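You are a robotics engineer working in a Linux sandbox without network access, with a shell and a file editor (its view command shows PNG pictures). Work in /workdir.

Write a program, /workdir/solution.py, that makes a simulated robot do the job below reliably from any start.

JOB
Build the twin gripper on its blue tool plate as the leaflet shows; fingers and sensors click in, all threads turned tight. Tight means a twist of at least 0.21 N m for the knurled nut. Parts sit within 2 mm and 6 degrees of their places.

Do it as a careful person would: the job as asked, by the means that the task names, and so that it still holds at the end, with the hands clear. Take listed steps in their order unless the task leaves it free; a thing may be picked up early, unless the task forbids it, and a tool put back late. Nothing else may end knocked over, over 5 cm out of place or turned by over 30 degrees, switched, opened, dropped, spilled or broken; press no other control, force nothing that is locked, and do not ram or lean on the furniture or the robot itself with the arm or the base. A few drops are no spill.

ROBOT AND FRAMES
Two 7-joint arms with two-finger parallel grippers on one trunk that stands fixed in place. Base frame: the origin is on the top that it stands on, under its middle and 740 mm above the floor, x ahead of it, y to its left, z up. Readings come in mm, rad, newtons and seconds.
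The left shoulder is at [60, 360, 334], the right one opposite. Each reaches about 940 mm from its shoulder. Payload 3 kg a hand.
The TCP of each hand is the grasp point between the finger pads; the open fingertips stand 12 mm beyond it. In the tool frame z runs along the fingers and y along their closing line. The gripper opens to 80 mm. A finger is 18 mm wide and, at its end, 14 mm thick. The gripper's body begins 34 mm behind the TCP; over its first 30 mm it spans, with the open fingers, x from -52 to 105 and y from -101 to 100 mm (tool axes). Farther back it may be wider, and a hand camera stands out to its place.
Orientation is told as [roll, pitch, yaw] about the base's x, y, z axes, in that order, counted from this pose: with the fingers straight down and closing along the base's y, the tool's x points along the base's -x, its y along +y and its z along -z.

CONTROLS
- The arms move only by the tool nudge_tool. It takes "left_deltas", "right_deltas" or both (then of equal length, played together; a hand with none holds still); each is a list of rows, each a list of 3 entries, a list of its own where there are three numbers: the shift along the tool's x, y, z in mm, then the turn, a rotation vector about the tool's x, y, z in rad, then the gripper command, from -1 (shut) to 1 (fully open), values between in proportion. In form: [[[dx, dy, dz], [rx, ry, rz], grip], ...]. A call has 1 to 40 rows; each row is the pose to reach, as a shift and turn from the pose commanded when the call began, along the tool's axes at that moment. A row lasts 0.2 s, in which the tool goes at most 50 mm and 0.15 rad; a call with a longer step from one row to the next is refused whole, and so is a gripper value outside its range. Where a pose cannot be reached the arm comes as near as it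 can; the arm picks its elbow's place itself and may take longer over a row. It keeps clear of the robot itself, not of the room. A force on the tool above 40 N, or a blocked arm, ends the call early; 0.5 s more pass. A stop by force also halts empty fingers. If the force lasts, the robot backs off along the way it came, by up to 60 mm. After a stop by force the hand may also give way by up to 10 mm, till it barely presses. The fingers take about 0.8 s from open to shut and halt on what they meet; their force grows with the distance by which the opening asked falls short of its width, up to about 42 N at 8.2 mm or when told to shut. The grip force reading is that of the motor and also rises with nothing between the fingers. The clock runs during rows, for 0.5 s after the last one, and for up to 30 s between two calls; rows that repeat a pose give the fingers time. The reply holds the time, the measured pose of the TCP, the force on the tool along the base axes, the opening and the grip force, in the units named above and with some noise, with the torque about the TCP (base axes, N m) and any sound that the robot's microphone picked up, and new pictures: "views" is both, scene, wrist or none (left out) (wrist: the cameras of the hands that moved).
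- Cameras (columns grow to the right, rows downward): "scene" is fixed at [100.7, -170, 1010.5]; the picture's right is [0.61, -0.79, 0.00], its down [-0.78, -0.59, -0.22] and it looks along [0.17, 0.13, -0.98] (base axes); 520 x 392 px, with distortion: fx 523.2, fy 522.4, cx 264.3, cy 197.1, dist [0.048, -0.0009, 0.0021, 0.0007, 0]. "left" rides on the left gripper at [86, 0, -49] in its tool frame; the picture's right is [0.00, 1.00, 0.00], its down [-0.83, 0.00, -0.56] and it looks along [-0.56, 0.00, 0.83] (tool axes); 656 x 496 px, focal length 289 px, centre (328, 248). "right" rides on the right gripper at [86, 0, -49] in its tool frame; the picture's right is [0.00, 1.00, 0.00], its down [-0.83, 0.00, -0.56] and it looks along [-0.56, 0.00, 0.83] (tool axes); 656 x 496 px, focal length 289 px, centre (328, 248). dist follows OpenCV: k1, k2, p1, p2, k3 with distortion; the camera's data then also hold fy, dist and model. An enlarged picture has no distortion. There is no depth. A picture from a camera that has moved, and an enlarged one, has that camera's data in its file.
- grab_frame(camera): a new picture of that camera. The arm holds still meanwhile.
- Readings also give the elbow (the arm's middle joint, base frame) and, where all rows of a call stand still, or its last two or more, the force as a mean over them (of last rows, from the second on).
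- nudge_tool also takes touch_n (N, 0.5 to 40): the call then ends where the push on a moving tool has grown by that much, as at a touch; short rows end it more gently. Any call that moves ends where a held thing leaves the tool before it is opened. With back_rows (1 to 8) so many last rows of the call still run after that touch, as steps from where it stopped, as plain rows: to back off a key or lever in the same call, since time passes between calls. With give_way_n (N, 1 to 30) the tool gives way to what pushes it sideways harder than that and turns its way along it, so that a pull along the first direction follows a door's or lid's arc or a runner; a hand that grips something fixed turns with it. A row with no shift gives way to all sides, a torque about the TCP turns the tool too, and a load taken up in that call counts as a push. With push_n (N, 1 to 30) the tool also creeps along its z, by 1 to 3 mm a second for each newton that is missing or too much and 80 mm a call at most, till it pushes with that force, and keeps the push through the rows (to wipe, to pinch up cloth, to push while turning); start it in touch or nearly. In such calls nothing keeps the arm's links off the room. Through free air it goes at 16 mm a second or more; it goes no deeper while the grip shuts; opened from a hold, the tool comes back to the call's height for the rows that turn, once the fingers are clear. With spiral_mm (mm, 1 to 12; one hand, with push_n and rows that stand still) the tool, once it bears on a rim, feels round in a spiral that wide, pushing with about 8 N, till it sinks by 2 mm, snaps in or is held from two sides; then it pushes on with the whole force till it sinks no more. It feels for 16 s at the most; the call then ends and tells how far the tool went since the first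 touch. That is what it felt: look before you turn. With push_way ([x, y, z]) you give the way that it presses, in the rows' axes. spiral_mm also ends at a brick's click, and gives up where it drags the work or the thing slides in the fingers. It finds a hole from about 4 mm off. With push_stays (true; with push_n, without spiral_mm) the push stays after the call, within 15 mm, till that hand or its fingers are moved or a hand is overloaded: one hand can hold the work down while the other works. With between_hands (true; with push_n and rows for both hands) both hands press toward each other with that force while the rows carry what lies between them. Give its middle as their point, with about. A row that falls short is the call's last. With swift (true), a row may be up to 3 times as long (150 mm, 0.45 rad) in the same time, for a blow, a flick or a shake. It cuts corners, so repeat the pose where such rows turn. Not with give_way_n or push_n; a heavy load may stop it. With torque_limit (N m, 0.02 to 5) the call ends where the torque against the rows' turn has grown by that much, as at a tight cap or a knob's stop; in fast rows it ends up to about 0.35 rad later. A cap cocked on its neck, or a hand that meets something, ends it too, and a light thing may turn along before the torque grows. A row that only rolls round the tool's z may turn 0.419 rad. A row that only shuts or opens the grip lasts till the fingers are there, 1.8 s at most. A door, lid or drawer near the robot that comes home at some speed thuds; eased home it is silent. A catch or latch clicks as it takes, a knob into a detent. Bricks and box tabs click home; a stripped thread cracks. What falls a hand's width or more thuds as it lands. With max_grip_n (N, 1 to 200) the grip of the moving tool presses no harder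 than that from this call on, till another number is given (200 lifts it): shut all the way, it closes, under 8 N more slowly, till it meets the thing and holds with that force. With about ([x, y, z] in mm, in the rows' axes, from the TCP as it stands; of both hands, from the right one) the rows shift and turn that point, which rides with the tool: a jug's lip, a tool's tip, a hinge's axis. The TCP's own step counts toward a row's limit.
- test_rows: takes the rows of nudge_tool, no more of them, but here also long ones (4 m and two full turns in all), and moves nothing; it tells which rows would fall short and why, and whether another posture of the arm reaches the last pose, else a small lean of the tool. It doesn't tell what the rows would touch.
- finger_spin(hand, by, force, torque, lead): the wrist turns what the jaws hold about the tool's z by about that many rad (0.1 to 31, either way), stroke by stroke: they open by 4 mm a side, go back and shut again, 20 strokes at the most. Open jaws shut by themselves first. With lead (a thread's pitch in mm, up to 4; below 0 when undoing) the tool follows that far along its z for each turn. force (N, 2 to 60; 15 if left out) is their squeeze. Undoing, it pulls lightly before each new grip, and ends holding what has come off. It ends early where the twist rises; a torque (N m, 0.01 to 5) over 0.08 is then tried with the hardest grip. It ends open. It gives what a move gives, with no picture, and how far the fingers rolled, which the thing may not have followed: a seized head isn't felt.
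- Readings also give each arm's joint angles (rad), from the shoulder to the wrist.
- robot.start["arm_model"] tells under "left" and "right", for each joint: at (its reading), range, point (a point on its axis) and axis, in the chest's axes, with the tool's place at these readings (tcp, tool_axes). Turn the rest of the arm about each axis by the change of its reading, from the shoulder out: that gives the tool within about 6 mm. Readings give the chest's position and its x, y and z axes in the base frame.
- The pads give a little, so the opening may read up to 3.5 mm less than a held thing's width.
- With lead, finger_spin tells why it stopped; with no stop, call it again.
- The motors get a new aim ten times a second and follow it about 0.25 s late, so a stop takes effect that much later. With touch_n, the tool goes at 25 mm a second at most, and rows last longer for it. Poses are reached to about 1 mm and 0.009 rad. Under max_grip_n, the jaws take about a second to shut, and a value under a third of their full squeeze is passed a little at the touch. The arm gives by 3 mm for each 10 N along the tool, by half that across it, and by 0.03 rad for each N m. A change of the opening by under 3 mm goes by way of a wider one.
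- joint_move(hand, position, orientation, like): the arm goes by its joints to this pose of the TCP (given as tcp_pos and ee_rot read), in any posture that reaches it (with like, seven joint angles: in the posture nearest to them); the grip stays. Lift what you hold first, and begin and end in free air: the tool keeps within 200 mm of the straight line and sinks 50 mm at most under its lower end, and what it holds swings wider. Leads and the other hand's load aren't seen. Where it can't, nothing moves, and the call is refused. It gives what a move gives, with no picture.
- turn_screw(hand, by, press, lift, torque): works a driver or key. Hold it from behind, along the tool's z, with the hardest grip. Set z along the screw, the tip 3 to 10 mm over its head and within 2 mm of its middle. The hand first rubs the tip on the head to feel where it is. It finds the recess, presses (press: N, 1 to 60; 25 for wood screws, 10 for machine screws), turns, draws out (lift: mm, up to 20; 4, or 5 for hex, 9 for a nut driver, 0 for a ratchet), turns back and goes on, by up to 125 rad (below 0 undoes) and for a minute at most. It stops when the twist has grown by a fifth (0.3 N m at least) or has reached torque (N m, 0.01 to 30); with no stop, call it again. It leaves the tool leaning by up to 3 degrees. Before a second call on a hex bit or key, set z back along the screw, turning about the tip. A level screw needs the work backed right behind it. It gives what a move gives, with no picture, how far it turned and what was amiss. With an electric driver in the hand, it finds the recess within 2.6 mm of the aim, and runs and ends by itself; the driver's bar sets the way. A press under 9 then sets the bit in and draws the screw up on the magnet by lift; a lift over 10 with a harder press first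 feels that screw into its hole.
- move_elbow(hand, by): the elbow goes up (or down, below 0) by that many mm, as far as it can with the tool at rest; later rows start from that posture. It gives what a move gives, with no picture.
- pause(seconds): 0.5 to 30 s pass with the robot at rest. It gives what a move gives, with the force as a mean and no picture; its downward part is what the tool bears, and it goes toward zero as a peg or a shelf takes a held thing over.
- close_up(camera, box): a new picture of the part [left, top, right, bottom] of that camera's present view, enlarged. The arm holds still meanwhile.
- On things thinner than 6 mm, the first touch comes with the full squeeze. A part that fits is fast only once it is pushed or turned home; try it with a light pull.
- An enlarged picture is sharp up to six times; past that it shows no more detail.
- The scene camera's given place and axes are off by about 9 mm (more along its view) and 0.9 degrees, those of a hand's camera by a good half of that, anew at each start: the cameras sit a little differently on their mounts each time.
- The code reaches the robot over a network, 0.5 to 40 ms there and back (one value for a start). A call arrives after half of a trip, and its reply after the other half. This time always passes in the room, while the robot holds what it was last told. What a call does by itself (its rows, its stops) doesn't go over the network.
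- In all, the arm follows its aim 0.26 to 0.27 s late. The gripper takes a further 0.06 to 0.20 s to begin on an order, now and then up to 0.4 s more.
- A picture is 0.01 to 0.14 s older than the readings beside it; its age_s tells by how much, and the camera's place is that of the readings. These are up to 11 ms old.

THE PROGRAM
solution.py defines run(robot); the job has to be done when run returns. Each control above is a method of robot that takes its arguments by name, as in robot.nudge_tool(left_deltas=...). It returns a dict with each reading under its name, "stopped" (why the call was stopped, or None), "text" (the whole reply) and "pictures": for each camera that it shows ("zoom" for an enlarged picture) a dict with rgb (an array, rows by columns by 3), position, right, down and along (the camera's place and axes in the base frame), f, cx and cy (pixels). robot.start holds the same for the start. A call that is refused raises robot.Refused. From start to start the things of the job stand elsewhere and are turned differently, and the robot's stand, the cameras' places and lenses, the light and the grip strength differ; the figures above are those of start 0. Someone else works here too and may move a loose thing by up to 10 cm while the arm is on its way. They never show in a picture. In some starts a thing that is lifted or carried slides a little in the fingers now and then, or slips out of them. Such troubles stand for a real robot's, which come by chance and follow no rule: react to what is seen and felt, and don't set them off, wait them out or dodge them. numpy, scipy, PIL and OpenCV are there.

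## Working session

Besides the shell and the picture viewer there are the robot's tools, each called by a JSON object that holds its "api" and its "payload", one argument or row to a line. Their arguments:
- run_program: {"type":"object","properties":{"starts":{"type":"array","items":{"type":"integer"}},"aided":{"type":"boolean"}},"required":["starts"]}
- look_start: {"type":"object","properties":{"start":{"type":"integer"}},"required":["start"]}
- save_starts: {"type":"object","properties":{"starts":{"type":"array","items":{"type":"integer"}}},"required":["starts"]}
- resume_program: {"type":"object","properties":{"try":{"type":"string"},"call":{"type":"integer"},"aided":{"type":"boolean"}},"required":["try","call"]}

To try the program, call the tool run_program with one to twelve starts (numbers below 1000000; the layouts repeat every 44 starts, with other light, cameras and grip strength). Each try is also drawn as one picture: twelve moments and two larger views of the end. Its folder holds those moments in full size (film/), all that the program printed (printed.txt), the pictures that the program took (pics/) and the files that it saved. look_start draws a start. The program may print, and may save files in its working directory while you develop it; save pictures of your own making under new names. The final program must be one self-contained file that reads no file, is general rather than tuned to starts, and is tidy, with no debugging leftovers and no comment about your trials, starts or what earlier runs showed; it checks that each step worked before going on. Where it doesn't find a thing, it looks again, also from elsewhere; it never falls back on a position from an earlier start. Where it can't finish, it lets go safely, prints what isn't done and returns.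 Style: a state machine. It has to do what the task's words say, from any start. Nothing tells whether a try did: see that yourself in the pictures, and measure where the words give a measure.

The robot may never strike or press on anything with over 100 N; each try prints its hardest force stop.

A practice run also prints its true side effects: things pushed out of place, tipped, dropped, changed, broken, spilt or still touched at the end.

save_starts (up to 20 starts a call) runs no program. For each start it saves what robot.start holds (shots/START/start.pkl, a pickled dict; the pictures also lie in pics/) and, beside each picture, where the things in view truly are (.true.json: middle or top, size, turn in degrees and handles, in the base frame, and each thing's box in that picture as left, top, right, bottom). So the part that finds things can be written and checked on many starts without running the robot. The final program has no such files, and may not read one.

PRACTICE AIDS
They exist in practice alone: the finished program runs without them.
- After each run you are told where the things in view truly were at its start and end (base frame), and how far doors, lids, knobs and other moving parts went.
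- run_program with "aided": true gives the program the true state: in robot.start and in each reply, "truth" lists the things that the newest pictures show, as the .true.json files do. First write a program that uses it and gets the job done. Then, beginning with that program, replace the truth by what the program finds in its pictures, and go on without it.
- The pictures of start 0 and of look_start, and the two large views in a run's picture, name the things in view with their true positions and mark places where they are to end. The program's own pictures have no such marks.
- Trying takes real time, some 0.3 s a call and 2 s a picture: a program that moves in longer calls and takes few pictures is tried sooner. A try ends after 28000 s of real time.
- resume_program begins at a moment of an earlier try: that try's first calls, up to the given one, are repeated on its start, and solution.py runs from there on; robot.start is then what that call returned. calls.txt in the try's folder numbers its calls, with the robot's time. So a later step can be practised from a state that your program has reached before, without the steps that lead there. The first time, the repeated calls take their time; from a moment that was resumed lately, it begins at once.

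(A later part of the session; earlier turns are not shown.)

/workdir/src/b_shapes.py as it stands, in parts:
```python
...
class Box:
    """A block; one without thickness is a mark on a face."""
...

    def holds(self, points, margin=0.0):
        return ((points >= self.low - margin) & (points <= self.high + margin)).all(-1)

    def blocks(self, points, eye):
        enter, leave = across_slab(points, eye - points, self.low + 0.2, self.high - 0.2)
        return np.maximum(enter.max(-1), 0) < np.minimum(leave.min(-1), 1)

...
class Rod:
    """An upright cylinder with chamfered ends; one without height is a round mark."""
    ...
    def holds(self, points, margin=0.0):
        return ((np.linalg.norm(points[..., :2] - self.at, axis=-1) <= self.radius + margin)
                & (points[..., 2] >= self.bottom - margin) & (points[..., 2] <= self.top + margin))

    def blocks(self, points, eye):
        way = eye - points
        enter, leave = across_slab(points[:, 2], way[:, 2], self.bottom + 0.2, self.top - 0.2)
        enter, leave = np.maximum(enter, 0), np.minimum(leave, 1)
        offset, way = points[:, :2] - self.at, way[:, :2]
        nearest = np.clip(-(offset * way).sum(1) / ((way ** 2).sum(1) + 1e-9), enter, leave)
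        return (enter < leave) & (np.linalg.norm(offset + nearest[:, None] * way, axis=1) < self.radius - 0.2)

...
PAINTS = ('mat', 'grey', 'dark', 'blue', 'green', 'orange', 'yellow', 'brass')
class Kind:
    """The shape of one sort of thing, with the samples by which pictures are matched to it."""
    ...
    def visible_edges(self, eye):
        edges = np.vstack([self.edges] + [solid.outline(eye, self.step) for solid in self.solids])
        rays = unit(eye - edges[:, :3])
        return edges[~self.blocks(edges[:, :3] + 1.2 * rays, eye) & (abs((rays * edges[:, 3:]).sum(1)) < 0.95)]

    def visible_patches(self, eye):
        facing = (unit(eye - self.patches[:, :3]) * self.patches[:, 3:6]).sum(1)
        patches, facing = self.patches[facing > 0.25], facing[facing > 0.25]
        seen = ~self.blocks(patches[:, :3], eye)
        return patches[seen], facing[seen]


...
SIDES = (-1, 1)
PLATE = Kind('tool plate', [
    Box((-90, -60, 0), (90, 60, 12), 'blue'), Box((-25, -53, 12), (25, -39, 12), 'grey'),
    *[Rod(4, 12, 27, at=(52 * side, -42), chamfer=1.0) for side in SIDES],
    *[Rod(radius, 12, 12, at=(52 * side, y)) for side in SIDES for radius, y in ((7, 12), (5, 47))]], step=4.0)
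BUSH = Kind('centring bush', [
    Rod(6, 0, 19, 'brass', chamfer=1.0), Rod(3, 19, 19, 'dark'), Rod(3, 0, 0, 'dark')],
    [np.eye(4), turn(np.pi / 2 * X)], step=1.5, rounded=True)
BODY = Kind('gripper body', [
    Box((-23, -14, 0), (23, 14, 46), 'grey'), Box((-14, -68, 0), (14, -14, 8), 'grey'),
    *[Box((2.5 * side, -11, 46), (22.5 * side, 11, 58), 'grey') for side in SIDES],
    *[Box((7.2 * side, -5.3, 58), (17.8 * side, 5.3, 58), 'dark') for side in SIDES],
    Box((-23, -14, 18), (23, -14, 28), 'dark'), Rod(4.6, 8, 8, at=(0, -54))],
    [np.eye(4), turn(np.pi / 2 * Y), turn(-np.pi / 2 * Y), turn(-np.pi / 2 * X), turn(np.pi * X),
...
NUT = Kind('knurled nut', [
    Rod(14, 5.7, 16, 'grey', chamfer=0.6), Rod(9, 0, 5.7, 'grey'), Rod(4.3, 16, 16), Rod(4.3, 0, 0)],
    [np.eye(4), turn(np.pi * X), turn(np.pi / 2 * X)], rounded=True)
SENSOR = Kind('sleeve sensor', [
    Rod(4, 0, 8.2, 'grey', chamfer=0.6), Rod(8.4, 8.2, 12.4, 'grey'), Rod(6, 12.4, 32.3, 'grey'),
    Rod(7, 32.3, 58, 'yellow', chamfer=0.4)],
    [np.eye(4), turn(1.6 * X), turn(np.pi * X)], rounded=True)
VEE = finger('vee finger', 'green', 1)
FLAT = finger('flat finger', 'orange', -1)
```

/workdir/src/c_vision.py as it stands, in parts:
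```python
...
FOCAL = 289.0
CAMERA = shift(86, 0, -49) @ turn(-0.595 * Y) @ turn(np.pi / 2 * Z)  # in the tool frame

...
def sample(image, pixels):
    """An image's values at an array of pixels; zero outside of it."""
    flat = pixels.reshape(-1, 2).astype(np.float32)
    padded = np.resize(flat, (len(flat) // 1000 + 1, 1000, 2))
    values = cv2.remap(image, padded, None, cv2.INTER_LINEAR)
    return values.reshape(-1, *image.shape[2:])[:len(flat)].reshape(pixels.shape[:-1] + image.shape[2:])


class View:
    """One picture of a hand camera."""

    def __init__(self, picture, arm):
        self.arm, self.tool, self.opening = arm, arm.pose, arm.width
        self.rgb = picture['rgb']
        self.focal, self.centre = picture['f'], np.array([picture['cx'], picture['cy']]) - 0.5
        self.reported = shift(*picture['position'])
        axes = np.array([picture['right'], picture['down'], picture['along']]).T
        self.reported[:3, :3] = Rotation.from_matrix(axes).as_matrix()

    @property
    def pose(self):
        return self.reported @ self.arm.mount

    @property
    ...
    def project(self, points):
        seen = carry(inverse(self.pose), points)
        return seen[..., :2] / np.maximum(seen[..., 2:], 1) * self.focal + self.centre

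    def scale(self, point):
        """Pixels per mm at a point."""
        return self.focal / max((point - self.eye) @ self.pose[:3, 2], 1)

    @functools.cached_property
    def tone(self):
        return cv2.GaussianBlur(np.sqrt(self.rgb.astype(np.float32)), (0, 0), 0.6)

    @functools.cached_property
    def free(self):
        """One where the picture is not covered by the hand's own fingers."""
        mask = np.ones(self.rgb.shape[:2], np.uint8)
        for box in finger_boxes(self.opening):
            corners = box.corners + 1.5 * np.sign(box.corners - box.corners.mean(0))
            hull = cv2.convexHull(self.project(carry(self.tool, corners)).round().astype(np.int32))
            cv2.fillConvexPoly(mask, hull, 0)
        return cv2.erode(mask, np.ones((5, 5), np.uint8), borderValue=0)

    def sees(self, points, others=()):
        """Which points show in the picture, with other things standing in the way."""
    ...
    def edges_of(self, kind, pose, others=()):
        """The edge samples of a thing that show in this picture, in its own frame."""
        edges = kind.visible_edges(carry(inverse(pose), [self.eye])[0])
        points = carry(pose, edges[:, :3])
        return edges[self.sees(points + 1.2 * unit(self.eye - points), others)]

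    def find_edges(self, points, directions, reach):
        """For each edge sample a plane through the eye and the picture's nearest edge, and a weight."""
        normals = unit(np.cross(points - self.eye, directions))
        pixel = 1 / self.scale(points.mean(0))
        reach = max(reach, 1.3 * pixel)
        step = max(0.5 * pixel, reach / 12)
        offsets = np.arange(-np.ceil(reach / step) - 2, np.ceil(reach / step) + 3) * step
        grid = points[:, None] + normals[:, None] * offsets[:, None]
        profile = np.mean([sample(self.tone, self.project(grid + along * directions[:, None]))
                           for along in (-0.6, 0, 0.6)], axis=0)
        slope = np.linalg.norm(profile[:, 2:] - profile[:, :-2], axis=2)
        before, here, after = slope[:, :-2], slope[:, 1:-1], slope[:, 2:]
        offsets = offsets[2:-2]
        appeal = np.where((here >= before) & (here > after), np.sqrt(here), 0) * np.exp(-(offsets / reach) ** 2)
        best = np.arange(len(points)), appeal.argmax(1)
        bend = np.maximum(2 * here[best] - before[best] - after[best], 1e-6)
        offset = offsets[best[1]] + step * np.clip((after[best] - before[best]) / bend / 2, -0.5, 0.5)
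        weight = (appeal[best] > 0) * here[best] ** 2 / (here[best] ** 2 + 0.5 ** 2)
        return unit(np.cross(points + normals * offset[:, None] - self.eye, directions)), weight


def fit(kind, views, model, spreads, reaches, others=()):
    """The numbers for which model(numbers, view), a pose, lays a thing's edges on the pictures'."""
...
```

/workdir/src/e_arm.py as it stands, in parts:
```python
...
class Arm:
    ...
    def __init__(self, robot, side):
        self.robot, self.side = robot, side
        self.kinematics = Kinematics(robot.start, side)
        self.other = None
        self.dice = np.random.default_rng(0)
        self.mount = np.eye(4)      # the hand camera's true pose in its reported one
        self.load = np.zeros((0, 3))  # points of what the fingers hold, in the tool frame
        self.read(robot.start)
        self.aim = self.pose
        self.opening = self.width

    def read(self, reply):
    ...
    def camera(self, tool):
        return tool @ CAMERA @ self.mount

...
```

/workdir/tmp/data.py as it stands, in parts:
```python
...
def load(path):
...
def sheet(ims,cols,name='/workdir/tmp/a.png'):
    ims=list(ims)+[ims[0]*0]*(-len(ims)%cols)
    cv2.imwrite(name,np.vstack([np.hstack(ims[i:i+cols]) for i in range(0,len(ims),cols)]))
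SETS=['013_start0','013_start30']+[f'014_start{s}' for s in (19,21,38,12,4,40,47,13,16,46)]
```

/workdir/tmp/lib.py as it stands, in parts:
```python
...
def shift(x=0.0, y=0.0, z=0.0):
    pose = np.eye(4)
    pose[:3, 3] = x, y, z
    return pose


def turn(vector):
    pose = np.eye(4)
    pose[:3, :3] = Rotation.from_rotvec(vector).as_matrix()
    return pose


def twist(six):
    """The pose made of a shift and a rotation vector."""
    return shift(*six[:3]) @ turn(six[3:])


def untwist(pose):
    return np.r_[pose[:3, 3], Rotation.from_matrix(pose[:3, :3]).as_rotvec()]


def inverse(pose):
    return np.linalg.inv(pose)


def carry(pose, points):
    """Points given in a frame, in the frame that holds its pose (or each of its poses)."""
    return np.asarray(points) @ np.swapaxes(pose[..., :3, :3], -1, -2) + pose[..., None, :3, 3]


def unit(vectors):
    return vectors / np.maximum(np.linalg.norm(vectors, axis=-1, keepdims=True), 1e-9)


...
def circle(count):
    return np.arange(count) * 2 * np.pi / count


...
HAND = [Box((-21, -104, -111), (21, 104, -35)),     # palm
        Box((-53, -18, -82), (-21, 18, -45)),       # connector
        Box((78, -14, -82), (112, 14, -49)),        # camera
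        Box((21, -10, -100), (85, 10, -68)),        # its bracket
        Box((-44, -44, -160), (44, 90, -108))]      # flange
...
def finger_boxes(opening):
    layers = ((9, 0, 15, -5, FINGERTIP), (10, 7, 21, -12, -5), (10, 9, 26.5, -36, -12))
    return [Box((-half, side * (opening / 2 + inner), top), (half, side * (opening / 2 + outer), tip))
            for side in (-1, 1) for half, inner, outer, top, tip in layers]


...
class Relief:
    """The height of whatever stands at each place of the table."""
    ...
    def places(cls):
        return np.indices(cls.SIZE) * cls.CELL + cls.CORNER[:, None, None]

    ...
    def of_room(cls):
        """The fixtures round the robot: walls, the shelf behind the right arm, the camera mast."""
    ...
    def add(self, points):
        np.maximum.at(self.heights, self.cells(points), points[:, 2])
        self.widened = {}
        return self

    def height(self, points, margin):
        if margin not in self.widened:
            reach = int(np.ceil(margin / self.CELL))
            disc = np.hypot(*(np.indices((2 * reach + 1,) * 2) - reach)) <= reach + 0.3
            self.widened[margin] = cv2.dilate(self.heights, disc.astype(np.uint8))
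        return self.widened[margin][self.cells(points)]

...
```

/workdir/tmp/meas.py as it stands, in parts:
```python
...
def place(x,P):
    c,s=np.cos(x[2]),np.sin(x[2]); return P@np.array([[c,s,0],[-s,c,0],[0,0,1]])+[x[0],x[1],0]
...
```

View /workdir/tmp/a.png

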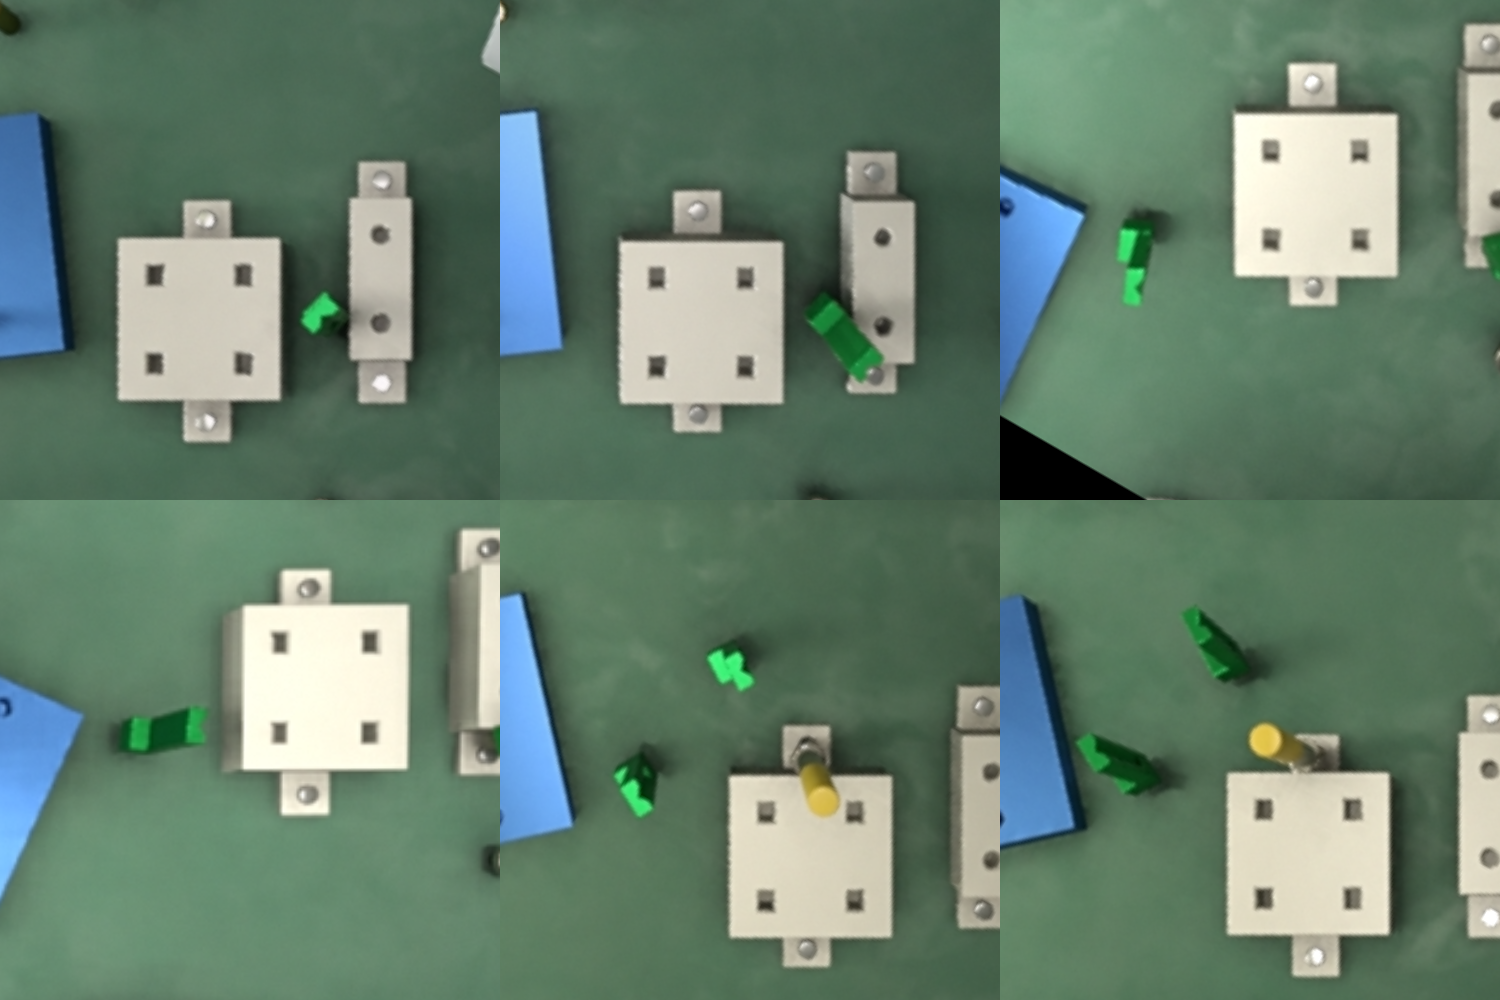

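```bash
cd /workdir && python - <<'EOF'
s=open('src/c_vision.py').read()
s=s.replace('''class View:
    """One picture of a hand camera."""
''','''def ramp(values, none, full):
    """Zero at one bound and beyond, one at the other bound and beyond."""
    return np.clip((values - none) / (full - none), 0, 1)


class View:
    """One picture of a hand camera."""
''')
s=s.replace('''        self.reported[:3, :3] = Rotation.from_matrix(axes).as_matrix()
''','''        self.reported[:3, :3] = Rotation.from_matrix(axes).as_matrix()
        colours = self.colours()[::4, ::4]
        greenish = (abs(colours - MAT_COLOUR) < (0.15, 0.15, 1.2)).all(-1)
        if greenish.mean() > 0.25 and self.focal < 1.5 * FOCAL:
            arm.mat_colour = np.median(colours[greenish], axis=0)
''')
s=s.replace('''    @functools.cached_property
    def tone(self):
        return cv2.GaussianBlur(np.sqrt(self.rgb.astype(np.float32)), (0, 0), 0.6)
''','''    def colours(self):
        """Per pixel the logarithms of red over green, of blue over green and of green."""
        red, green, blue = cv2.split(np.log(cv2.GaussianBlur(self.rgb.astype(np.float32), (0, 0), 0.7) + 4))
        return np.dstack([red - green, blue - green, green])

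    @functools.cached_property
    def paints(self):
        """Per pixel how well it matches each paint (0 to 255), judged against the mat's colour."""
        red, blue, light = cv2.split(self.colours() - self.arm.mat_colour)
        matches = {
            'mat': ramp(np.hypot(red, blue), 0.12, 0.06) * ramp(light, -1.6, -1.1),
            'grey': ramp(np.hypot(red - 0.3, blue - 0.13), 0.22, 0.13) * ramp(light, -1.3, -0.8),
            'dark': ramp(light, -0.3, -0.8),
            'blue': ramp(blue - red, 0.15, 0.4) * ramp(blue, 0.15, 0.3),
            'green': ramp(red, -0.15, -0.4) * ramp(blue, 0.2, 0.0),
            'orange': ramp(red, 0.48, 0.62) * ramp(blue, 0.0, -0.2),
            'yellow': ramp(blue, -0.15, -0.35) * ramp(abs(red - 0.38), 0.25, 0.15) * ramp(light, -0.8, -0.4),
            'brass': ramp(blue - 0.4 * red, -0.1, -0.25) * ramp(abs(red - 0.3), 0.5, 0.38)}
        return (255 * np.dstack([matches[paint] for paint in PAINTS])).astype(np.uint8)

    @functools.cached_property
    def tone(self):
        return cv2.GaussianBlur(np.sqrt(self.rgb.astype(np.float32)), (0, 0), 0.6)

    @functools.cached_property
    def edge_field(self):
        return edge_field(self.tone, 0.25)
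''')
s=s.replace('''        """One where the picture is not covered by the hand's own fingers."""
        mask = np.ones(self.rgb.shape[:2], np.uint8)
        for box in finger_boxes(self.opening):
            corners = box.corners + 1.5 * np.sign(box.corners - box.corners.mean(0))
''','''        """One where the picture is not covered by the hand itself."""
        mask = np.ones(self.rgb.shape[:2], np.uint8)
        for box in finger_boxes(self.opening) + HAND[:1]:
            corners = box.corners + 1.2 * np.sign(box.corners - box.corners.mean(0))
''')
s=s.replace('''    def find_edges(self''','''    def edge_support(self, kind, pose, others):
        """For each edge sample in view, how clearly the picture has an edge along it."""
        edges = self.edges_of(kind, pose, others)
        points, directions = carry(pose, edges[:, :3]), edges[:, 3:] @ pose[:3, :3].T
        du, dv = unit(self.project(points + 0.1 * directions) - self.project(points)).T
        normals = unit(np.cross(points - self.eye, directions))
        found = sample(self.edge_field, self.project(points + np.array([-0.5, 0, 0.5])[:, None, None] * normals))
        return np.max(found[..., 0] * (dv ** 2 - du ** 2) - found[..., 1] * 2 * du * dv, axis=0)

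    def paint_support(self, kind, pose, others):
        """For each patch in view, how well it has its paint. Bare metal mirrors the mat unless it faces up."""
        patches = kind.visible_patches(carry(inverse(pose), [self.eye])[0])
        points, normals = carry(pose, patches[:, :3]), patches[:, 3:6] @ pose[:3, :3].T
        paints = patches[:, 6].astype(int)
        keep = ((paints > PAINTS.index('dark')) | (normals[:, 2] > 0.6)) & self.sees(points + 0.5 * normals, others)
        return sample(self.paints, self.project(points[keep]))[np.arange(keep.sum()), paints[keep]] / 255

    def find_edges(self''')
s=s.replace('''CAMERA = shift''','''MAT_COLOUR = np.array([-0.31, -0.2, 4.7], np.float32)
CAMERA = shift''')
open('src/c_vision.py','w').write(s)
s=open('src/b_shapes.py').read()
s=s.replace('''        facing = (unit(eye - self.patches[:, :3]) * self.patches[:, 3:6]).sum(1)
        patches, facing = self.patches[facing > 0.25], facing[facing > 0.25]
        seen = ~self.blocks(patches[:, :3], eye)
        return patches[seen], facing[seen]
''','''        patches = self.patches[(unit(eye - self.patches[:, :3]) * self.patches[:, 3:6]).sum(1) > 0.35]
        return patches[~self.blocks(patches[:, :3], eye)]
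''')
s+='''FINGER_STAND = Kind('finger stand', [
    Box((-40, -40, 0), (40, 40, 13), 'grey'), Box((-60, -12, 0), (60, 12, 4), 'grey'),
    *[Rod(4.5, 4, 7, at=(50 * side, 0)) for side in SIDES],
    *[Box((x - 4.7, y - 4.7, 13), (x + 4.7, y + 4.7, 13)) for x in (-22, 22) for y in (-22, 22)]], step=4.0)
SENSOR_STAND = Kind('sensor stand', [
    Box((-40, -15, 0), (40, 15, 15), 'grey'), Box((-60, -12, 0), (60, 12, 4), 'grey'),
    *[Rod(4.5, 4, 7, at=(50 * side, 0)) for side in SIDES],
    *[Rod(4.3, 15, 15, at=(22 * side, 0)) for side in SIDES]], step=4.0)
PARTS = (BUSH, BODY, NUT, SENSOR, VEE, FLAT)
'''
open('src/b_shapes.py','w').write(s)
s=open('src/e_arm.py').read()
s=s.replace('''        self.load = np.zeros''','''        self.mat_colour = MAT_COLOUR
        self.load = np.zeros''')
open('src/e_arm.py','w').write(s)
EOF
cat > src/f_search.py <<'EOF'


# ---------------------------------------------------------------- finding things

@dataclass(eq=False)
class Thing:
    kind: Kind
    pose: np.ndarray
    rating: float = 0.0

    @property
    def middle(self):
        return carry(self.pose, [self.kind.middle])[0]

    @property
    def points(self):
        return carry(self.pose, self.kind.points)

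    def overlaps(self, other):
        if np.linalg.norm(self.middle - other.middle) > self.kind.radius + other.kind.radius:
            return False
        small, large = sorted((self, other), key=lambda thing: thing.kind.radius)
        return large.kind.holds(carry(inverse(large.pose), small.points), 0.3).mean() > 0.12


def rate(kind, pose, views, others=()):
    """How well the pictures bear out a thing at a pose: about 0.8 if it is there, None if it is hidden."""
    edges = np.concatenate([view.edge_support(kind, pose, others) for view in views])
    paints = np.concatenate([view.paint_support(kind, pose, others) for view in views])
    if len(edges) < 20 or len(paints) < 4:
        return None
    return float(np.sqrt(max(edges.mean(), 0) * paints.mean()))


def refine(thing, views, others=(), freedom=(3, 3, 0, 0, 0, 0.15), reaches=(3, 2, 1.2, 1)):
    """The thing shifted and turned about its middle, within the freedom, to fit the pictures."""
    middle = thing.middle
    free = np.flatnonzero(freedom)

    def model(numbers, _=None):
        six = np.zeros(6)
        six[free] = numbers
        return shift(*middle) @ twist(six) @ shift(*-middle) @ thing.pose

    views = [view for view in views if view.sees(carry(thing.pose, thing.kind.coarse)).any()]
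    if not views:
        return Thing(thing.kind, thing.pose)
    pose = model(fit(thing.kind, views, model, np.array(freedom)[free], reaches, others))
    return Thing(thing.kind, pose, rate(thing.kind, pose, views, others) or 0.0)


class Volume:
    """The mean of what several pictures show at each point of a grid above the table."""
    LEVEL = 4.0
    LEVELS = 18
    BORDER = 56  # cells

    def __init__(self, views, low, high):
        first, last = (np.array(Relief.cells(np.array(corner))) for corner in (low, high))
        self.window = tuple(slice(a, b) for a, b in zip(first, last))
        self.places = np.dstack([place[self.window] for place in Relief.places()])
        self.shape = self.places.shape[:2]
        self.layers = [self.layer(views, level * self.LEVEL) for level in range(self.LEVELS)]

    def layer(self, views, height):
        """One map for each paint and two for the edges, with a blank border."""
        points = np.dstack([self.places, np.full(self.shape, height)])
        total, count = np.zeros(self.shape + (len(PAINTS) + 2,), np.float32), np.zeros(self.shape, np.float32)
        for view in views:
            pixels = view.project(points)
            seen = cv2.erode(sample(view.free, pixels), np.ones((3, 3), np.uint8))
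            paints, edges = sample(view.paints, pixels) / np.float32(255), edge_field(sample(view.tone, pixels), 0.35)
            total += np.dstack([paints, edges]) * seen[..., None]
            count += seen
        maps = np.moveaxis(total / (count[..., None] + 0.2), -1, 0).astype(np.float16)
        return np.pad(maps, ((0, 0), (self.BORDER,) * 2, (self.BORDER,) * 2))

    def gather(self, points, channels, weights):
        """For a thing at each place, the weighted sum of the maps at its samples."""
        cells = np.rint(points / (Relief.CELL, Relief.CELL, self.LEVEL)).astype(int)
        total = np.zeros(self.shape, np.float32)
        for (i, j, level), channel, weight in zip(cells + (self.BORDER, self.BORDER, 0), channels, weights):
            total += weight * self.layers[level][channel, i:i + self.shape[0], j:j + self.shape[1]]
        return total

    def match(self, kind, pose):
        """For each place how well the thing would fit there, as seen from above."""
        eye = carry(inverse(pose), [(0, 0, 3000)])[0]
        edges, patches = kind.visible_edges(eye), kind.visible_patches(eye)
        edges, patches = edges[::len(edges) // 90 + 1], patches[::len(patches) // 50 + 1]
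        points, (dx, dy, _) = carry(pose, edges[:, :3]), pose[:3, :3] @ edges[:, 3:].T
        channels = np.repeat([len(PAINTS), len(PAINTS) + 1], len(edges))
        along = self.gather(np.vstack([points, points]), channels, np.r_[dx ** 2 - dy ** 2, -2 * dx * dy].tolist())
        painted = self.gather(carry(pose, patches[:, :3]), patches[:, 6].astype(int), [1.0] * len(patches))
        return np.sqrt(np.maximum(along, 0) * painted / len(edges) / len(patches))

    def candidates(self, kind, rest, count):
        """The likeliest poses for a thing that rests in the given way."""
        upright = kind.rounded and abs(rest[2, 2]) > 0.9
        poses = [turn(yaw * Z) @ rest for yaw in circle(1 if upright else int(np.clip(kind.radius, 16, 60)) // 2 * 2)]
        scores = np.array([self.match(kind, pose) for pose in poses])
        best = scores.max(0)
        peaks = np.argwhere((best == ndimage.maximum_filter(best, 7)) & (best > 0.2))
        peaks = sorted(map(tuple, peaks), key=lambda peak: -best[peak])[:count]
        return [Thing(kind, shift(*self.places[peak]) @ poses[scores[:, peak[0], peak[1]].argmax()], best[peak])
                for peak in peaks]
EOF
cd tmp && cat > t6.py <<'EOF'
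from data import *
cal=pickle.load(open('cal.pkl','rb'))
for path in sys.argv[1:]:
    arms,views,T=load(path); x,P=cal[path]
    arms['left'].mount=twist(x[:6]); arms['right'].mount=twist(x[6:12])
    vs=[v for v in views if v.tag=='survey']
    t0=time.time(); V=Volume(vs,(30,-740),(600,400)); print(path,'volume',round(time.time()-t0,1))
    for k in PARTS+(FINGER_STAND,SENSOR_STAND):
        t0=time.time(); C=[]
        for ri,r in enumerate(k.rests):
            for c in V.candidates(k,r,4): C.append((c,ri))
        t1=time.time()
        out=[]
        for c,ri in C:
            f=refine(c,vs)
            d=[np.linalg.norm(f.middle[:2]-t['centre'][:2]) for t in T if t['name']==k.name]
            out.append((f.rating,c.rating,ri,min(d+[999]),f.middle[:2]))
        out.sort(key=lambda o:-o[0])
        print(f'{k.name:14s} {t1-t0:.1f} {time.time()-t1:.1f}',' | '.join(f'{a:.2f} {b:.2f} r{ri} d{d:.0f}' for a,b,ri,d,m in out[:7]))
EOF
python t6.py 014_start21 013_start0
```

```text
014_start21 volume 6.3
centring bush  3.4 0.4 0.84 0.62 r0 d0 | 0.83 0.58 r0 d1 | 0.68 0.46 r1 d219 | 0.53 0.35 r0 d645 | 0.51 0.37 r1 d653 | 0.50 0.40 r1 d2 | 0.44 0.37 r1 d2Traceback (most recent call last):
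  File "/workdir/tmp/t6.py", line 11, in <module>
    for c in V.candidates(k,r,4): C.append((c,ri))
             ~~~~~~~~~~~~^^^^^^^
  File "/workdir/tmp/lib.py", line 918, in candidates
    scores = np.array([self.match(kind, pose) for pose in poses])
                       ~~~~~~~~~~^^^^^^^^^^^^
  File "/workdir/tmp/lib.py", line 910, in match
    along = self.gather(np.vstack([points, points]), channels, np.r_[dx ** 2 - dy ** 2, -2 * dx * dy].tolist())
  File "/workdir/tmp/lib.py", line 900, in gather
    total += weight * self.layers[level][channel, i:i + self.shape[0], j:j + self.shape[1]]
                      ~~~~~~~~~~~^^^^^^^
IndexError: list index out of range
```

```bash
cd /workdir && python - <<'EOF'
s=open('src/f_search.py').read()
s=s.replace('''        maps = np.moveaxis(total / (count[..., None] + 0.2), -1, 0).astype(np.float16)
''','''        maps = np.moveaxis(np.rint(self.FULL * total / (count[..., None] + 0.2)), -1, 0).astype(np.int16)
''')
s=s.replace('''    BORDER = 56  # cells
''','''    BORDER = 48  # cells
    FULL = 16    # the whole number that stands for one in the maps
''')
s=s.replace('''        total = np.zeros(self.shape, np.float32)
        for (i, j, level), channel, weight in zip(cells + (self.BORDER, self.BORDER, 0), channels, weights):
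            total += weight * self.layers[level][channel, i:i + self.shape[0], j:j + self.shape[1]]
        return total
''','''        cells = np.clip(cells + (self.BORDER, self.BORDER, 0), 0, (2 * self.BORDER, 2 * self.BORDER, self.LEVELS - 1))
        total = np.zeros(self.shape, np.int16)
        for (i, j, level), channel, weight in zip(cells, channels, np.rint(self.FULL * weights).astype(np.int16)):
            if weight:
                total += weight * self.layers[level][channel, i:i + self.shape[0], j:j + self.shape[1]]
        return total / np.float32(self.FULL ** 2)
''')
s=s.replace('''np.r_[dx ** 2 - dy ** 2, -2 * dx * dy].tolist())''','''np.r_[dx ** 2 - dy ** 2, -2 * dx * dy])''')
s=s.replace('''[1.0] * len(patches))''','''np.ones(len(patches)))''')
open('src/f_search.py','w').write(s)
EOF
cd tmp; python t6.py 014_start21 013_start0
```

```text
014_start21 volume 6.5
centring bush  0.1 0.5 0.84 0.62 r0 d0 | 0.83 0.58 r0 d1 | 0.68 0.45 r1 d219 | 0.53 0.35 r0 d645 | 0.51 0.36 r1 d653 | 0.50 0.40 r1 d2 | 0.44 0.37 r1 d2
gripper body   3.0 1.1 0.86 0.64 r0 d0 | 0.83 0.59 r0 d1 | 0.53 0.45 r1 d7 | 0.52 0.41 r2 d6 | 0.49 0.38 r3 d258 | 0.46 0.48 r4 d440 | 0.44 0.43 r1 d184
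knurled nut    0.1 0.7 0.90 0.81 r0 d1 | 0.87 0.77 r0 d0 | 0.73 0.72 r1 d2 | 0.70 0.70 r1 d1 | 0.66 0.57 r2 d109 | 0.64 0.56 r2 d63 | 0.64 0.60 r0 d158
sleeve sensor  0.3 0.8 0.85 0.56 r0 d0 | 0.67 0.40 r1 d1 | 0.40 0.45 r2 d278 | 0.33 0.31 r1 d140 | 0.31 0.46 r2 d104 | 0.30 0.31 r1 d150 | 0.25 0.34 r0 d86
vee finger     1.4 1.0 0.80 0.48 r0 d1 | 0.79 0.63 r3 d1 | 0.71 0.64 r4 d2 | 0.67 0.57 r2 d1 | 0.61 0.48 r1 d1 | 0.50 0.43 r3 d21 | 0.34 0.28 r2 d17
flat finger    1.3 0.8 0.83 0.63 r0 d1 | 0.81 0.62 r0 d0 | 0.53 0.30 r5 d4 | 0.35 0.32 r3 d9 | 0.34 0.33 r4 d8 | 0.33 0.29 r1 d8 | 0.33 0.29 r4 d23
finger stand   0.6 0.3 0.87 0.73 r0 d999 | 0.66 0.58 r0 d999 | 0.46 0.38 r0 d999 | 0.39 0.39 r0 d999
sensor stand   0.6 0.3 0.88 0.79 r0 d999 | 0.64 0.54 r0 d999 | 0.57 0.49 r0 d999 | 0.53 0.49 r0 d999
013_start0 volume 8.1
centring bush  0.1 0.5 0.84 0.57 r0 d1 | 0.82 0.54 r0 d1 | 0.51 0.39 r1 d1 | 0.49 0.38 r1 d2 | 0.38 0.31 r1 d674 | 0.30 0.38 r0 d687 | 0.29 0.39 r0 d342
gripper body   3.1 1.6 0.85 0.65 r0 d1 | 0.84 0.66 r0 d1 | 0.53 0.46 r1 d7 | 0.52 0.37 r0 d55 | 0.50 0.47 r1 d7 | 0.50 0.36 r3 d244 | 0.49 0.41 r2 d284
knurled nut    0.1 0.6 0.92 0.82 r0 d1 | 0.89 0.82 r0 d1 | 0.75 0.74 r1 d2 | 0.73 0.74 r1 d1 | 0.69 0.56 r2 d299 | 0.66 0.64 r1 d95 | 0.66 0.58 r2 d312
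sleeve sensor  0.3 0.7 0.86 0.58 r0 d1 | 0.83 0.53 r0 d1 | 0.35 0.49 r2 d363 | 0.34 0.32 r1 d90 | 0.31 0.33 r1 d324 | 0.30 0.44 r2 d373 | 0.29 0.44 r2 d336
vee finger     1.4 1.1 0.82 0.59 r0 d1 | 0.77 0.56 r0 d1 | 0.34 0.27 r2 d11 | 0.32 0.28 r3 d7 | 0.32 0.31 r4 d5 | 0.30 0.28 r3 d5 | 0.30 0.30 r2 d7
flat finger    1.3 1.0 0.78 0.56 r0 d1 | 0.78 0.61 r0 d1 | 0.45 0.33 r5 d1 | 0.44 0.27 r5 d4 | 0.38 0.32 r1 d9 | 0.37 0.36 r4 d7 | 0.35 0.35 r3 d6
finger stand   0.6 0.3 0.87 0.75 r0 d999 | 0.49 0.37 r0 d999 | 0.43 0.37 r0 d999 | 0.39 0.36 r0 d999
sensor stand   0.5 0.2 0.83 0.72 r0 d999 | 0.63 0.54 r0 d999 | 0.55 0.52 r0 d999 | 0.55 0.52 r0 d999
```

```bash
cd /workdir
python - <<'EOF'
s=open('/workdir/src/b_shapes.py').read()
s=s.replace('''    def holds(self, points, margin=0.0):
        return ((points >= self.low''','''    def moved(self, offset):
        return Box(self.low + offset, self.high + offset, self.paint)

    def holds(self, points, margin=0.0):
        return ((points >= self.low''')
s=s.replace('''    def holds(self, points, margin=0.0):
        return ((np.linalg.norm(points[..., :2] - self.at''','''    def moved(self, offset):
        return Rod(self.radius, self.bottom + offset[2], self.top + offset[2], self.paint,
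                   self.at + offset[:2], self.chamfer)

    def holds(self, points, margin=0.0):
        return ((np.linalg.norm(points[..., :2] - self.at''')
open('/workdir/src/b_shapes.py','w').write(s)
EOF
cat > src/g_scene.py <<'EOF'


# ---------------------------------------------------------------- what is on the table

@dataclass(eq=False)
class Slot:
    """Where one part belongs."""
    step: int       # in the leaflet
    kind: Kind
    place: tuple    # of the seated part, in the plate's frame
    depth: float    # how far the part goes in after it reaches the rim
    filled: bool = False

    def __str__(self):
        return f'the {self.kind.name} on the {"left" if self.place[0] < 0 else "right"}'


def leaflet():
    """The parts in the leaflet's order; the plate's label is at -y."""
    return [Slot(step, kind, (52 * side + x, y, z), depth)
            for step, kind, (x, y, z), depth in (
                (2, BUSH, (0, 12, 3), 9), (3, BODY, (0, 12, 12), 15), (4, NUT, (0, -42, 20), 7),
                (5, SENSOR, (0, 47, 4), 8), (6, VEE, (-12.5, 12, 61), 9), (6, FLAT, (12.5, 12, 61), 9))
            for side in SIDES]


class Scene:
    """The plate with what is fitted to it, the loose parts and the fixtures."""
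    AREA = (20, -780), (620, 460)
    FOUND = 0.6   # the rating from which a thing counts as seen

    def __init__(self):
        self.slots = leaflet()
        self.plate = None
        self.loose, self.stands = [], []
        self.fixtures = self.headroom()
        self.open_mat = None

    @staticmethod
    def headroom():
        """A relief that covers anything which may stand on the table."""
        relief = Relief.of_room()
        x, _ = Relief.places()
        np.maximum(relief.heights, np.where(x > 40, np.clip(1.75 * (x - 470), 125, 270), Relief.NOTHING),
                   out=relief.heights)
        return relief

    @property
    def things(self):
        return [self.plate] + self.loose + self.stands

    def others(self, thing):
        return [other for other in self.things if other is not thing]

    def relief(self, *without):
        relief = Relief(self.fixtures.heights)
        for thing in self.things:
            if thing not in without:
                relief.add(thing.points)
        return relief

    def seat(self, slot):
        return self.plate.pose @ shift(*slot.place)

    def mark(self, slot, filled):
        """Notes a slot's state; the plate's shape takes in the parts on it."""
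        slot.filled = filled
        shapes = [shape.moved(np.array(slot.place)) for slot in self.slots if slot.filled for shape in slot.kind.shapes]
        self.plate.kind = Kind(PLATE.name, PLATE.shapes + shapes, step=PLATE.step)

    def missing(self, kind):
        """How many parts of a kind are still needed but not known."""
        return (sum(slot.kind is kind and not slot.filled for slot in self.slots)
                - sum(thing.kind is kind for thing in self.loose))

    def rough_plate(self, views):
        """The largest blue patch on the table as a pose, or None."""
        volume = Volume(views, *self.AREA)
        blue = ndimage.binary_opening(volume.paint('blue', 12) > 0.4, np.ones((7, 7)))
        labels, count = ndimage.label(ndimage.binary_fill_holes(blue))
        sizes = np.bincount(labels[labels > 0], minlength=count + 1)
        if sizes.max() * Relief.CELL ** 2 < 9000:
            return None
        middle, size, angle = cv2.minAreaRect(volume.places[labels == sizes.argmax()].astype(np.float32))
        return shift(*middle) @ turn(np.radians(angle + 90 * (size[0] < size[1])) * Z)

    def calibrate(self, arm, views, rough):
        """Finds how a hand's camera sits on its mount, and the plate with it; tells whether that worked."""
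        results = []
        for start in (rough, rough @ turn(np.pi * Z)):
            def plate(numbers):
                return start @ twist([*numbers[6:8], 0, 0, 0, numbers[8]])

            def as_seen(numbers, view):
                return view.pose @ inverse(twist(numbers[:6])) @ inverse(view.pose) @ plate(numbers)

            arm.mount = np.eye(4)
            numbers = fit(PLATE, views, as_seen, [6, 6, 12, 0.015, 0.015, 0.015, 8, 8, 0.06],
                          [18, 14, 10, 8, 5, 3, 2, 1.2, 1, 1])
            arm.mount = twist(numbers[:6])
            results.append((Thing(PLATE, plate(numbers), rate(PLATE, plate(numbers), views) or 0.0), arm.mount))
        best, arm.mount = max(results, key=lambda result: result[0].rating)
        if best.rating > self.FOUND:
            self.plate = best
        return best.rating > self.FOUND

    def search(self, views, volume):
        """Looks for the missing parts in the pictures."""
        wanted = [kind for kind in PARTS if self.missing(kind) > 0]
        wanted += [kind for kind in (FINGER_STAND, SENSOR_STAND) if self.open_mat is None]
        found = [refine(guess, views, self.things) for kind in wanted for rest in kind.rests
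                 for guess in volume.candidates(kind, rest, 4)
                 if not any(guess.overlaps(thing) for thing in self.things)]
        for thing in sorted(found, key=lambda thing: -thing.rating):
            if thing.rating < self.FOUND - 0.15 or any(thing.overlaps(other) for other in self.things):
                continue
            if thing.kind in PARTS and self.missing(thing.kind) > 0:
                thing = self.settle(thing, views)
                self.loose += [thing] * (thing.rating > self.FOUND)
            elif thing.kind not in PARTS and all(stand.kind is not thing.kind for stand in self.stands):
                self.stands += [thing] * (thing.rating > self.FOUND)

    def settle(self, thing, views):
        """The thing flat on the table, unless it fits the pictures clearly better raised or leaning."""
        flat = refine(thing, views, self.things)
        raised = refine(flat, views, self.things, (3, 3, 5, 0.1, 0.1, 0.15), (5, 3, 2, 1.2, 1))
        return raised if raised.rating > flat.rating + 0.04 and raised.points[:, 2].min() > -1.5 else flat

    def map_fixtures(self, volume):
        """Takes what is neither mat nor a known thing for a fixture; those in front are leaning leaflets."""
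        x, y = np.moveaxis(volume.places, -1, 0)
        mat = volume.paint('mat', 0)
        known = Relief()
        for thing in self.things:
            known.add(thing.points)
        on_table = y > y[ndimage.binary_opening(mat > 0.5, np.ones((9, 9)))].min()
        unknown = (mat < 0.15) & on_table & (x > 150) & (known.height(volume.places, 4) < 0)
        unknown = ndimage.binary_opening(np.pad(unknown, 11, 'edge'), np.ones((21, 21)))[11:-11, 11:-11]
        behind_front = Relief.CELL * np.cumsum(ndimage.maximum_filter1d(unknown & (x > 440), 21, axis=1), axis=0)
        heights = np.where(unknown, np.where(x > 440, np.minimum(2 * behind_front + 8, 270), 100), Relief.NOTHING)
        fixtures = Relief.of_room()
        room = fixtures.heights[volume.window].copy()
        fixtures.heights = np.maximum(fixtures.heights, self.fixtures.heights)
        fixtures.heights[volume.window] = np.maximum(room, heights)
        self.fixtures = fixtures
        self.open_mat = np.zeros(Relief.SIZE, bool)
        self.open_mat[volume.window] = on_table & ~unknown
EOF
python - <<'EOF'
s=open('/workdir/src/f_search.py').read()
s=s.replace('''        self.layers = [self.layer(views, level * self.LEVEL) for level in range(self.LEVELS)]

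    def layer(self, views, height):
        """One map for each paint and two for the edges, with a blank border."""
        points = np.dstack([self.places, np.full(self.shape, height)])
''','''        self.views, self.layer = views, functools.cache(self.make_layer)

    def paint(self, name, height):
        inner = slice(self.BORDER, -self.BORDER)
        return self.layer(round(height / self.LEVEL))[PAINTS.index(name), inner, inner] / self.FULL

    def make_layer(self, level):
        """One map for each paint and two for the edges, with a blank border."""
        points = np.dstack([self.places, np.full(self.shape, level * self.LEVEL)])
''')
s=s.replace('''        for view in views:
            pixels = view.project(points)''','''        for view in self.views:
            pixels = view.project(points)''')
s=s.replace("self.layers[level][channel","self.layer(int(level))[channel")
open('/workdir/src/f_search.py','w').write(s)
EOF
cd tmp; cat > t7.py <<'EOF'
from data import *
import gc
ims=[]
for path in (sys.argv[1:] or SETS):
    arms,views,T=load(path); t0=time.time(); S=Scene()
    vs=[v for v in views if v.tag=='survey']
    rough=S.rough_plate(vs); tp=[t for t in T if t['name']=='tool plate'][0]
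    ok={}
    for a in arms.values():
        ok[a]=S.calibrate(a,[v for v in views if v.arm is a and v.tag!='park'],rough)
        print(path,a.side,ok[a],'rough',rough[:2,3]-tp['centre'][:2],untwist(a.mount)[:3],S.plate and (round(S.plate.rating,2),S.plate.pose[:2,3]-tp['centre'][:2],round(np.degrees(untwist(S.plate.pose)[5])-tp['yaw'],1)))
    vs=[v for v in vs if ok[v.arm]]
    t1=time.time(); V=Volume(vs,*S.AREA); S.search(vs,V); S.map_fixtures(V)
    out=[]
    for th in S.loose:
        t=min([t for t in T if t['name']==th.kind.name],key=lambda t:np.linalg.norm(th.middle-t['centre']))
        e=th.middle-t['centre']; tilt=np.degrees(np.arccos(np.clip(th.pose[2,2],-1,1)))
        dy=0 if th.kind.rounded or t['tilt']>20 else (np.degrees(untwist(th.pose)[5])-t['yaw']+180)%360-180
        if np.linalg.norm(e)>1.6 or abs(tilt-t['tilt'])>2 or abs(dy)>4 or th.rating<.72 or t['foot_top_z'][0]>1: out.append(f'{th.kind.name} {th.rating:.2f} {e} tilt {tilt:.0f}/{t["tilt"]} dyaw {dy:.0f}')
    print('   ',len(S.loose),[round(s.rating,2) for s in S.stands],f'{t1-t0:.0f}s {time.time()-t1:.0f}s',out)
    h=S.relief().heights[150:520,150:790]; im=cv2.applyColorMap(np.clip(np.sqrt(np.clip(h,0,300))*14.5+20*(h>=0),0,255).astype('u1'),cv2.COLORMAP_TURBO); im[(h<0)&~S.open_mat[150:520,150:790]]=0
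    ims.append(cv2.resize(im[::-1,::-1],None,fx=.8,fy=.8,interpolation=cv2.INTER_AREA)); del V; gc.collect()
sheet(ims,3)
EOF
python t7.py
```

```text
013_start0 left True rough [-3.39  1.67] [2.7  2.17 3.65] (0.94, array([-0.48, -0.03]), np.float64(0.4))
013_start0 right True rough [-3.39  1.67] [ 1.89 -1.58 21.15] (0.94, array([-1.12,  0.6 ]), np.float64(0.3))
    12 [0.86, 0.83] 4s 29s []
013_start30 left True rough [ 6.95 -4.38] [ 5.52 -5.73  2.53] (0.93, array([ 0.33, -0.69]), np.float64(0.0))
013_start30 right True rough [ 6.95 -4.38] [-1.17 -1.53 -1.99] (0.93, array([ 1.08, -0.19]), np.float64(0.0))
    12 [0.87, 0.87] 3s 30s ['sleeve sensor 0.66 [-0.06 -0.19 -0.09] tilt 92/92 dyaw 0']
014_start19 left True rough [-5.87 -3.21] [2.04 0.02 0.68] (0.95, array([-4.1 , -6.38]), np.float64(-0.4))
014_start19 right True rough [-5.87 -3.21] [ 2.56  1.39 -1.42] (0.93, array([-0.68, -0.86]), np.float64(0.0))
    12 [0.9, 0.89] 2s 25s ['flat finger 0.72 [-1.08 -0.99 -0.5 ] tilt 0/0 dyaw 1', 'centring bush 0.67 [-1.01 -1.37  2.01] tilt 3/0 dyaw 0']
014_start21 left True rough [0. 5.] [-4.76  0.8   1.47] (0.94, array([-0.41, -0.34]), np.float64(-0.4))
014_start21 right True rough [0. 5.] [  1.78   8.3  -11.06] (0.95, array([-0.05, -0.79]), np.float64(-0.4))
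    12 [0.88, 0.88] 3s 24s ['sleeve sensor 0.67 [-0.51 -1.07 -0.09] tilt 92/92 dyaw 0']
014_start38 left True rough [-4.24 -2.06] [  3.19  -1.21 -13.01] (0.94, array([-0.28,  0.33]), np.float64(0.0))
014_start38 right True rough [-4.24 -2.06] [ 3.37  1.35 -7.91] (0.94, array([-1.05, -0.07]), np.float64(-0.1))
    12 [0.87, 0.86] 3s 28s []
014_start12 left True rough [ 4.7  -0.19] [-2.03 -5.67 -6.46] (0.93, array([0.18, 0.3 ]), np.float64(-0.2))
014_start12 right True rough [ 4.7  -0.19] [ 2.49 -2.39 -3.92] (0.94, array([-0.58,  0.02]), np.float64(-0.3))
    12 [0.88, 0.83] 3s 24s ['sleeve sensor 0.76 [-0.13  0.27 -0.52] tilt 4/4 dyaw 0']
014_start4 left True rough [-4.59 -1.87] [ 1.91 -1.39 12.53] (0.94, array([ 0.48, -0.25]), np.float64(0.6))
014_start4 right True rough [-4.59 -1.87] [-0.21  4.81 -0.89] (0.91, array([-0.28,  0.58]), np.float64(0.4))
    11 [0.87, 0.81] 2s 23s ['sleeve sensor 0.83 [-1.14  1.4   0.  ] tilt 0/0 dyaw 0']
014_start40 left True rough [-1.55  0.57] [-0.53  2.96  3.76] (0.94, array([-0.68, -0.44]), np.float64(-0.1))
014_start40 right True rough [-1.55  0.57] [ -2.22   2.59 -15.9 ] (0.9, array([ 0.27, -0.8 ]), np.float64(-0.2))
    12 [0.89, 0.89] 3s 25s []
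014_start47 left True rough [-3.51  1.26] [4.39 2.12 7.18] (0.94, array([-0.51, -0.15]), np.float64(0.2))
014_start47 right True rough [-3.51  1.26] [-0.91  2.88 -1.71] (0.88, array([-0.54, -0.43]), np.float64(0.1))
    12 [0.9, 0.88] 2s 24s ['vee finger 0.85 [-0.49 -1.81 -0.5 ] tilt 0/0 dyaw 3']
014_start13 left True rough [-1.58  4.83] [-7.94 -0.46 -7.91] (0.93, array([-0.39, -0.09]), np.float64(-0.5))
014_start13 right True rough [-1.58  4.83] [ 0.3  -1.36  1.01] (0.93, array([-1.21,  0.79]), np.float64(-0.5))
    12 [0.88, 0.88] 2s 23s ['knurled nut 0.86 [-1.58  0.79  0.  ] tilt 0/0 dyaw 0', 'knurled nut 0.84 [-1.46  1.15  0.  ] tilt 0/0 dyaw 0', 'sleeve sensor 0.83 [-1.1   1.79  0.  ] tilt 0/0 dyaw 0', 'flat finger 0.83 [-1.77  0.32 -0.5 ] tilt 0/0 dyaw 4', 'flat finger 0.81 [-1.86  0.99 -0.5 ] tilt 0/0 dyaw -6', 'gripper body 0.81 [-1.58  1.33  0.  ] tilt 0/0 dyaw -0', 'sleeve sensor 0.81 [-1.68  1.93 -0.  ] tilt 0/0 dyaw 0', 'gripper body 0.81 [-1.61  0.81  0.  ] tilt 0/0 dyaw -1', 'vee finger 0.81 [-1.11  1.28 -0.5 ] tilt 0/0 dyaw -1', 'vee finger 0.79 [-1.95  0.73 -0.5 ] tilt 0/0 dyaw 2']
014_start16 left True rough [-4.83 -0.15] [ -1.15   4.77 -11.43] (0.94, array([ 0.06, -0.16]), np.float64(-0.5))
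014_start16 right True rough [-4.83 -0.15] [ 2.05 -2.14 -0.92] (0.94, array([-0.44, -0.24]), np.float64(-0.6))
    12 [0.89, 0.87] 3s 23s ['flat finger 0.67 [ 0.02  0.31 -0.5 ] tilt 0/0 dyaw -2', 'sleeve sensor 0.66 [-0.8   0.55 -0.09] tilt 92/92 dyaw 0']
014_start46 left True rough [-1.05 -1.92] [-2.11 -0.49  2.37] (0.94, array([-0.45, -0.16]), np.float64(-0.4))
014_start46 right True rough [-1.05 -1.92] [ 2.    6.27 -5.09] (0.94, array([ 0.17, -0.65]), np.float64(-0.5))
    12 [0.89, 0.87] 3s 23s []
```

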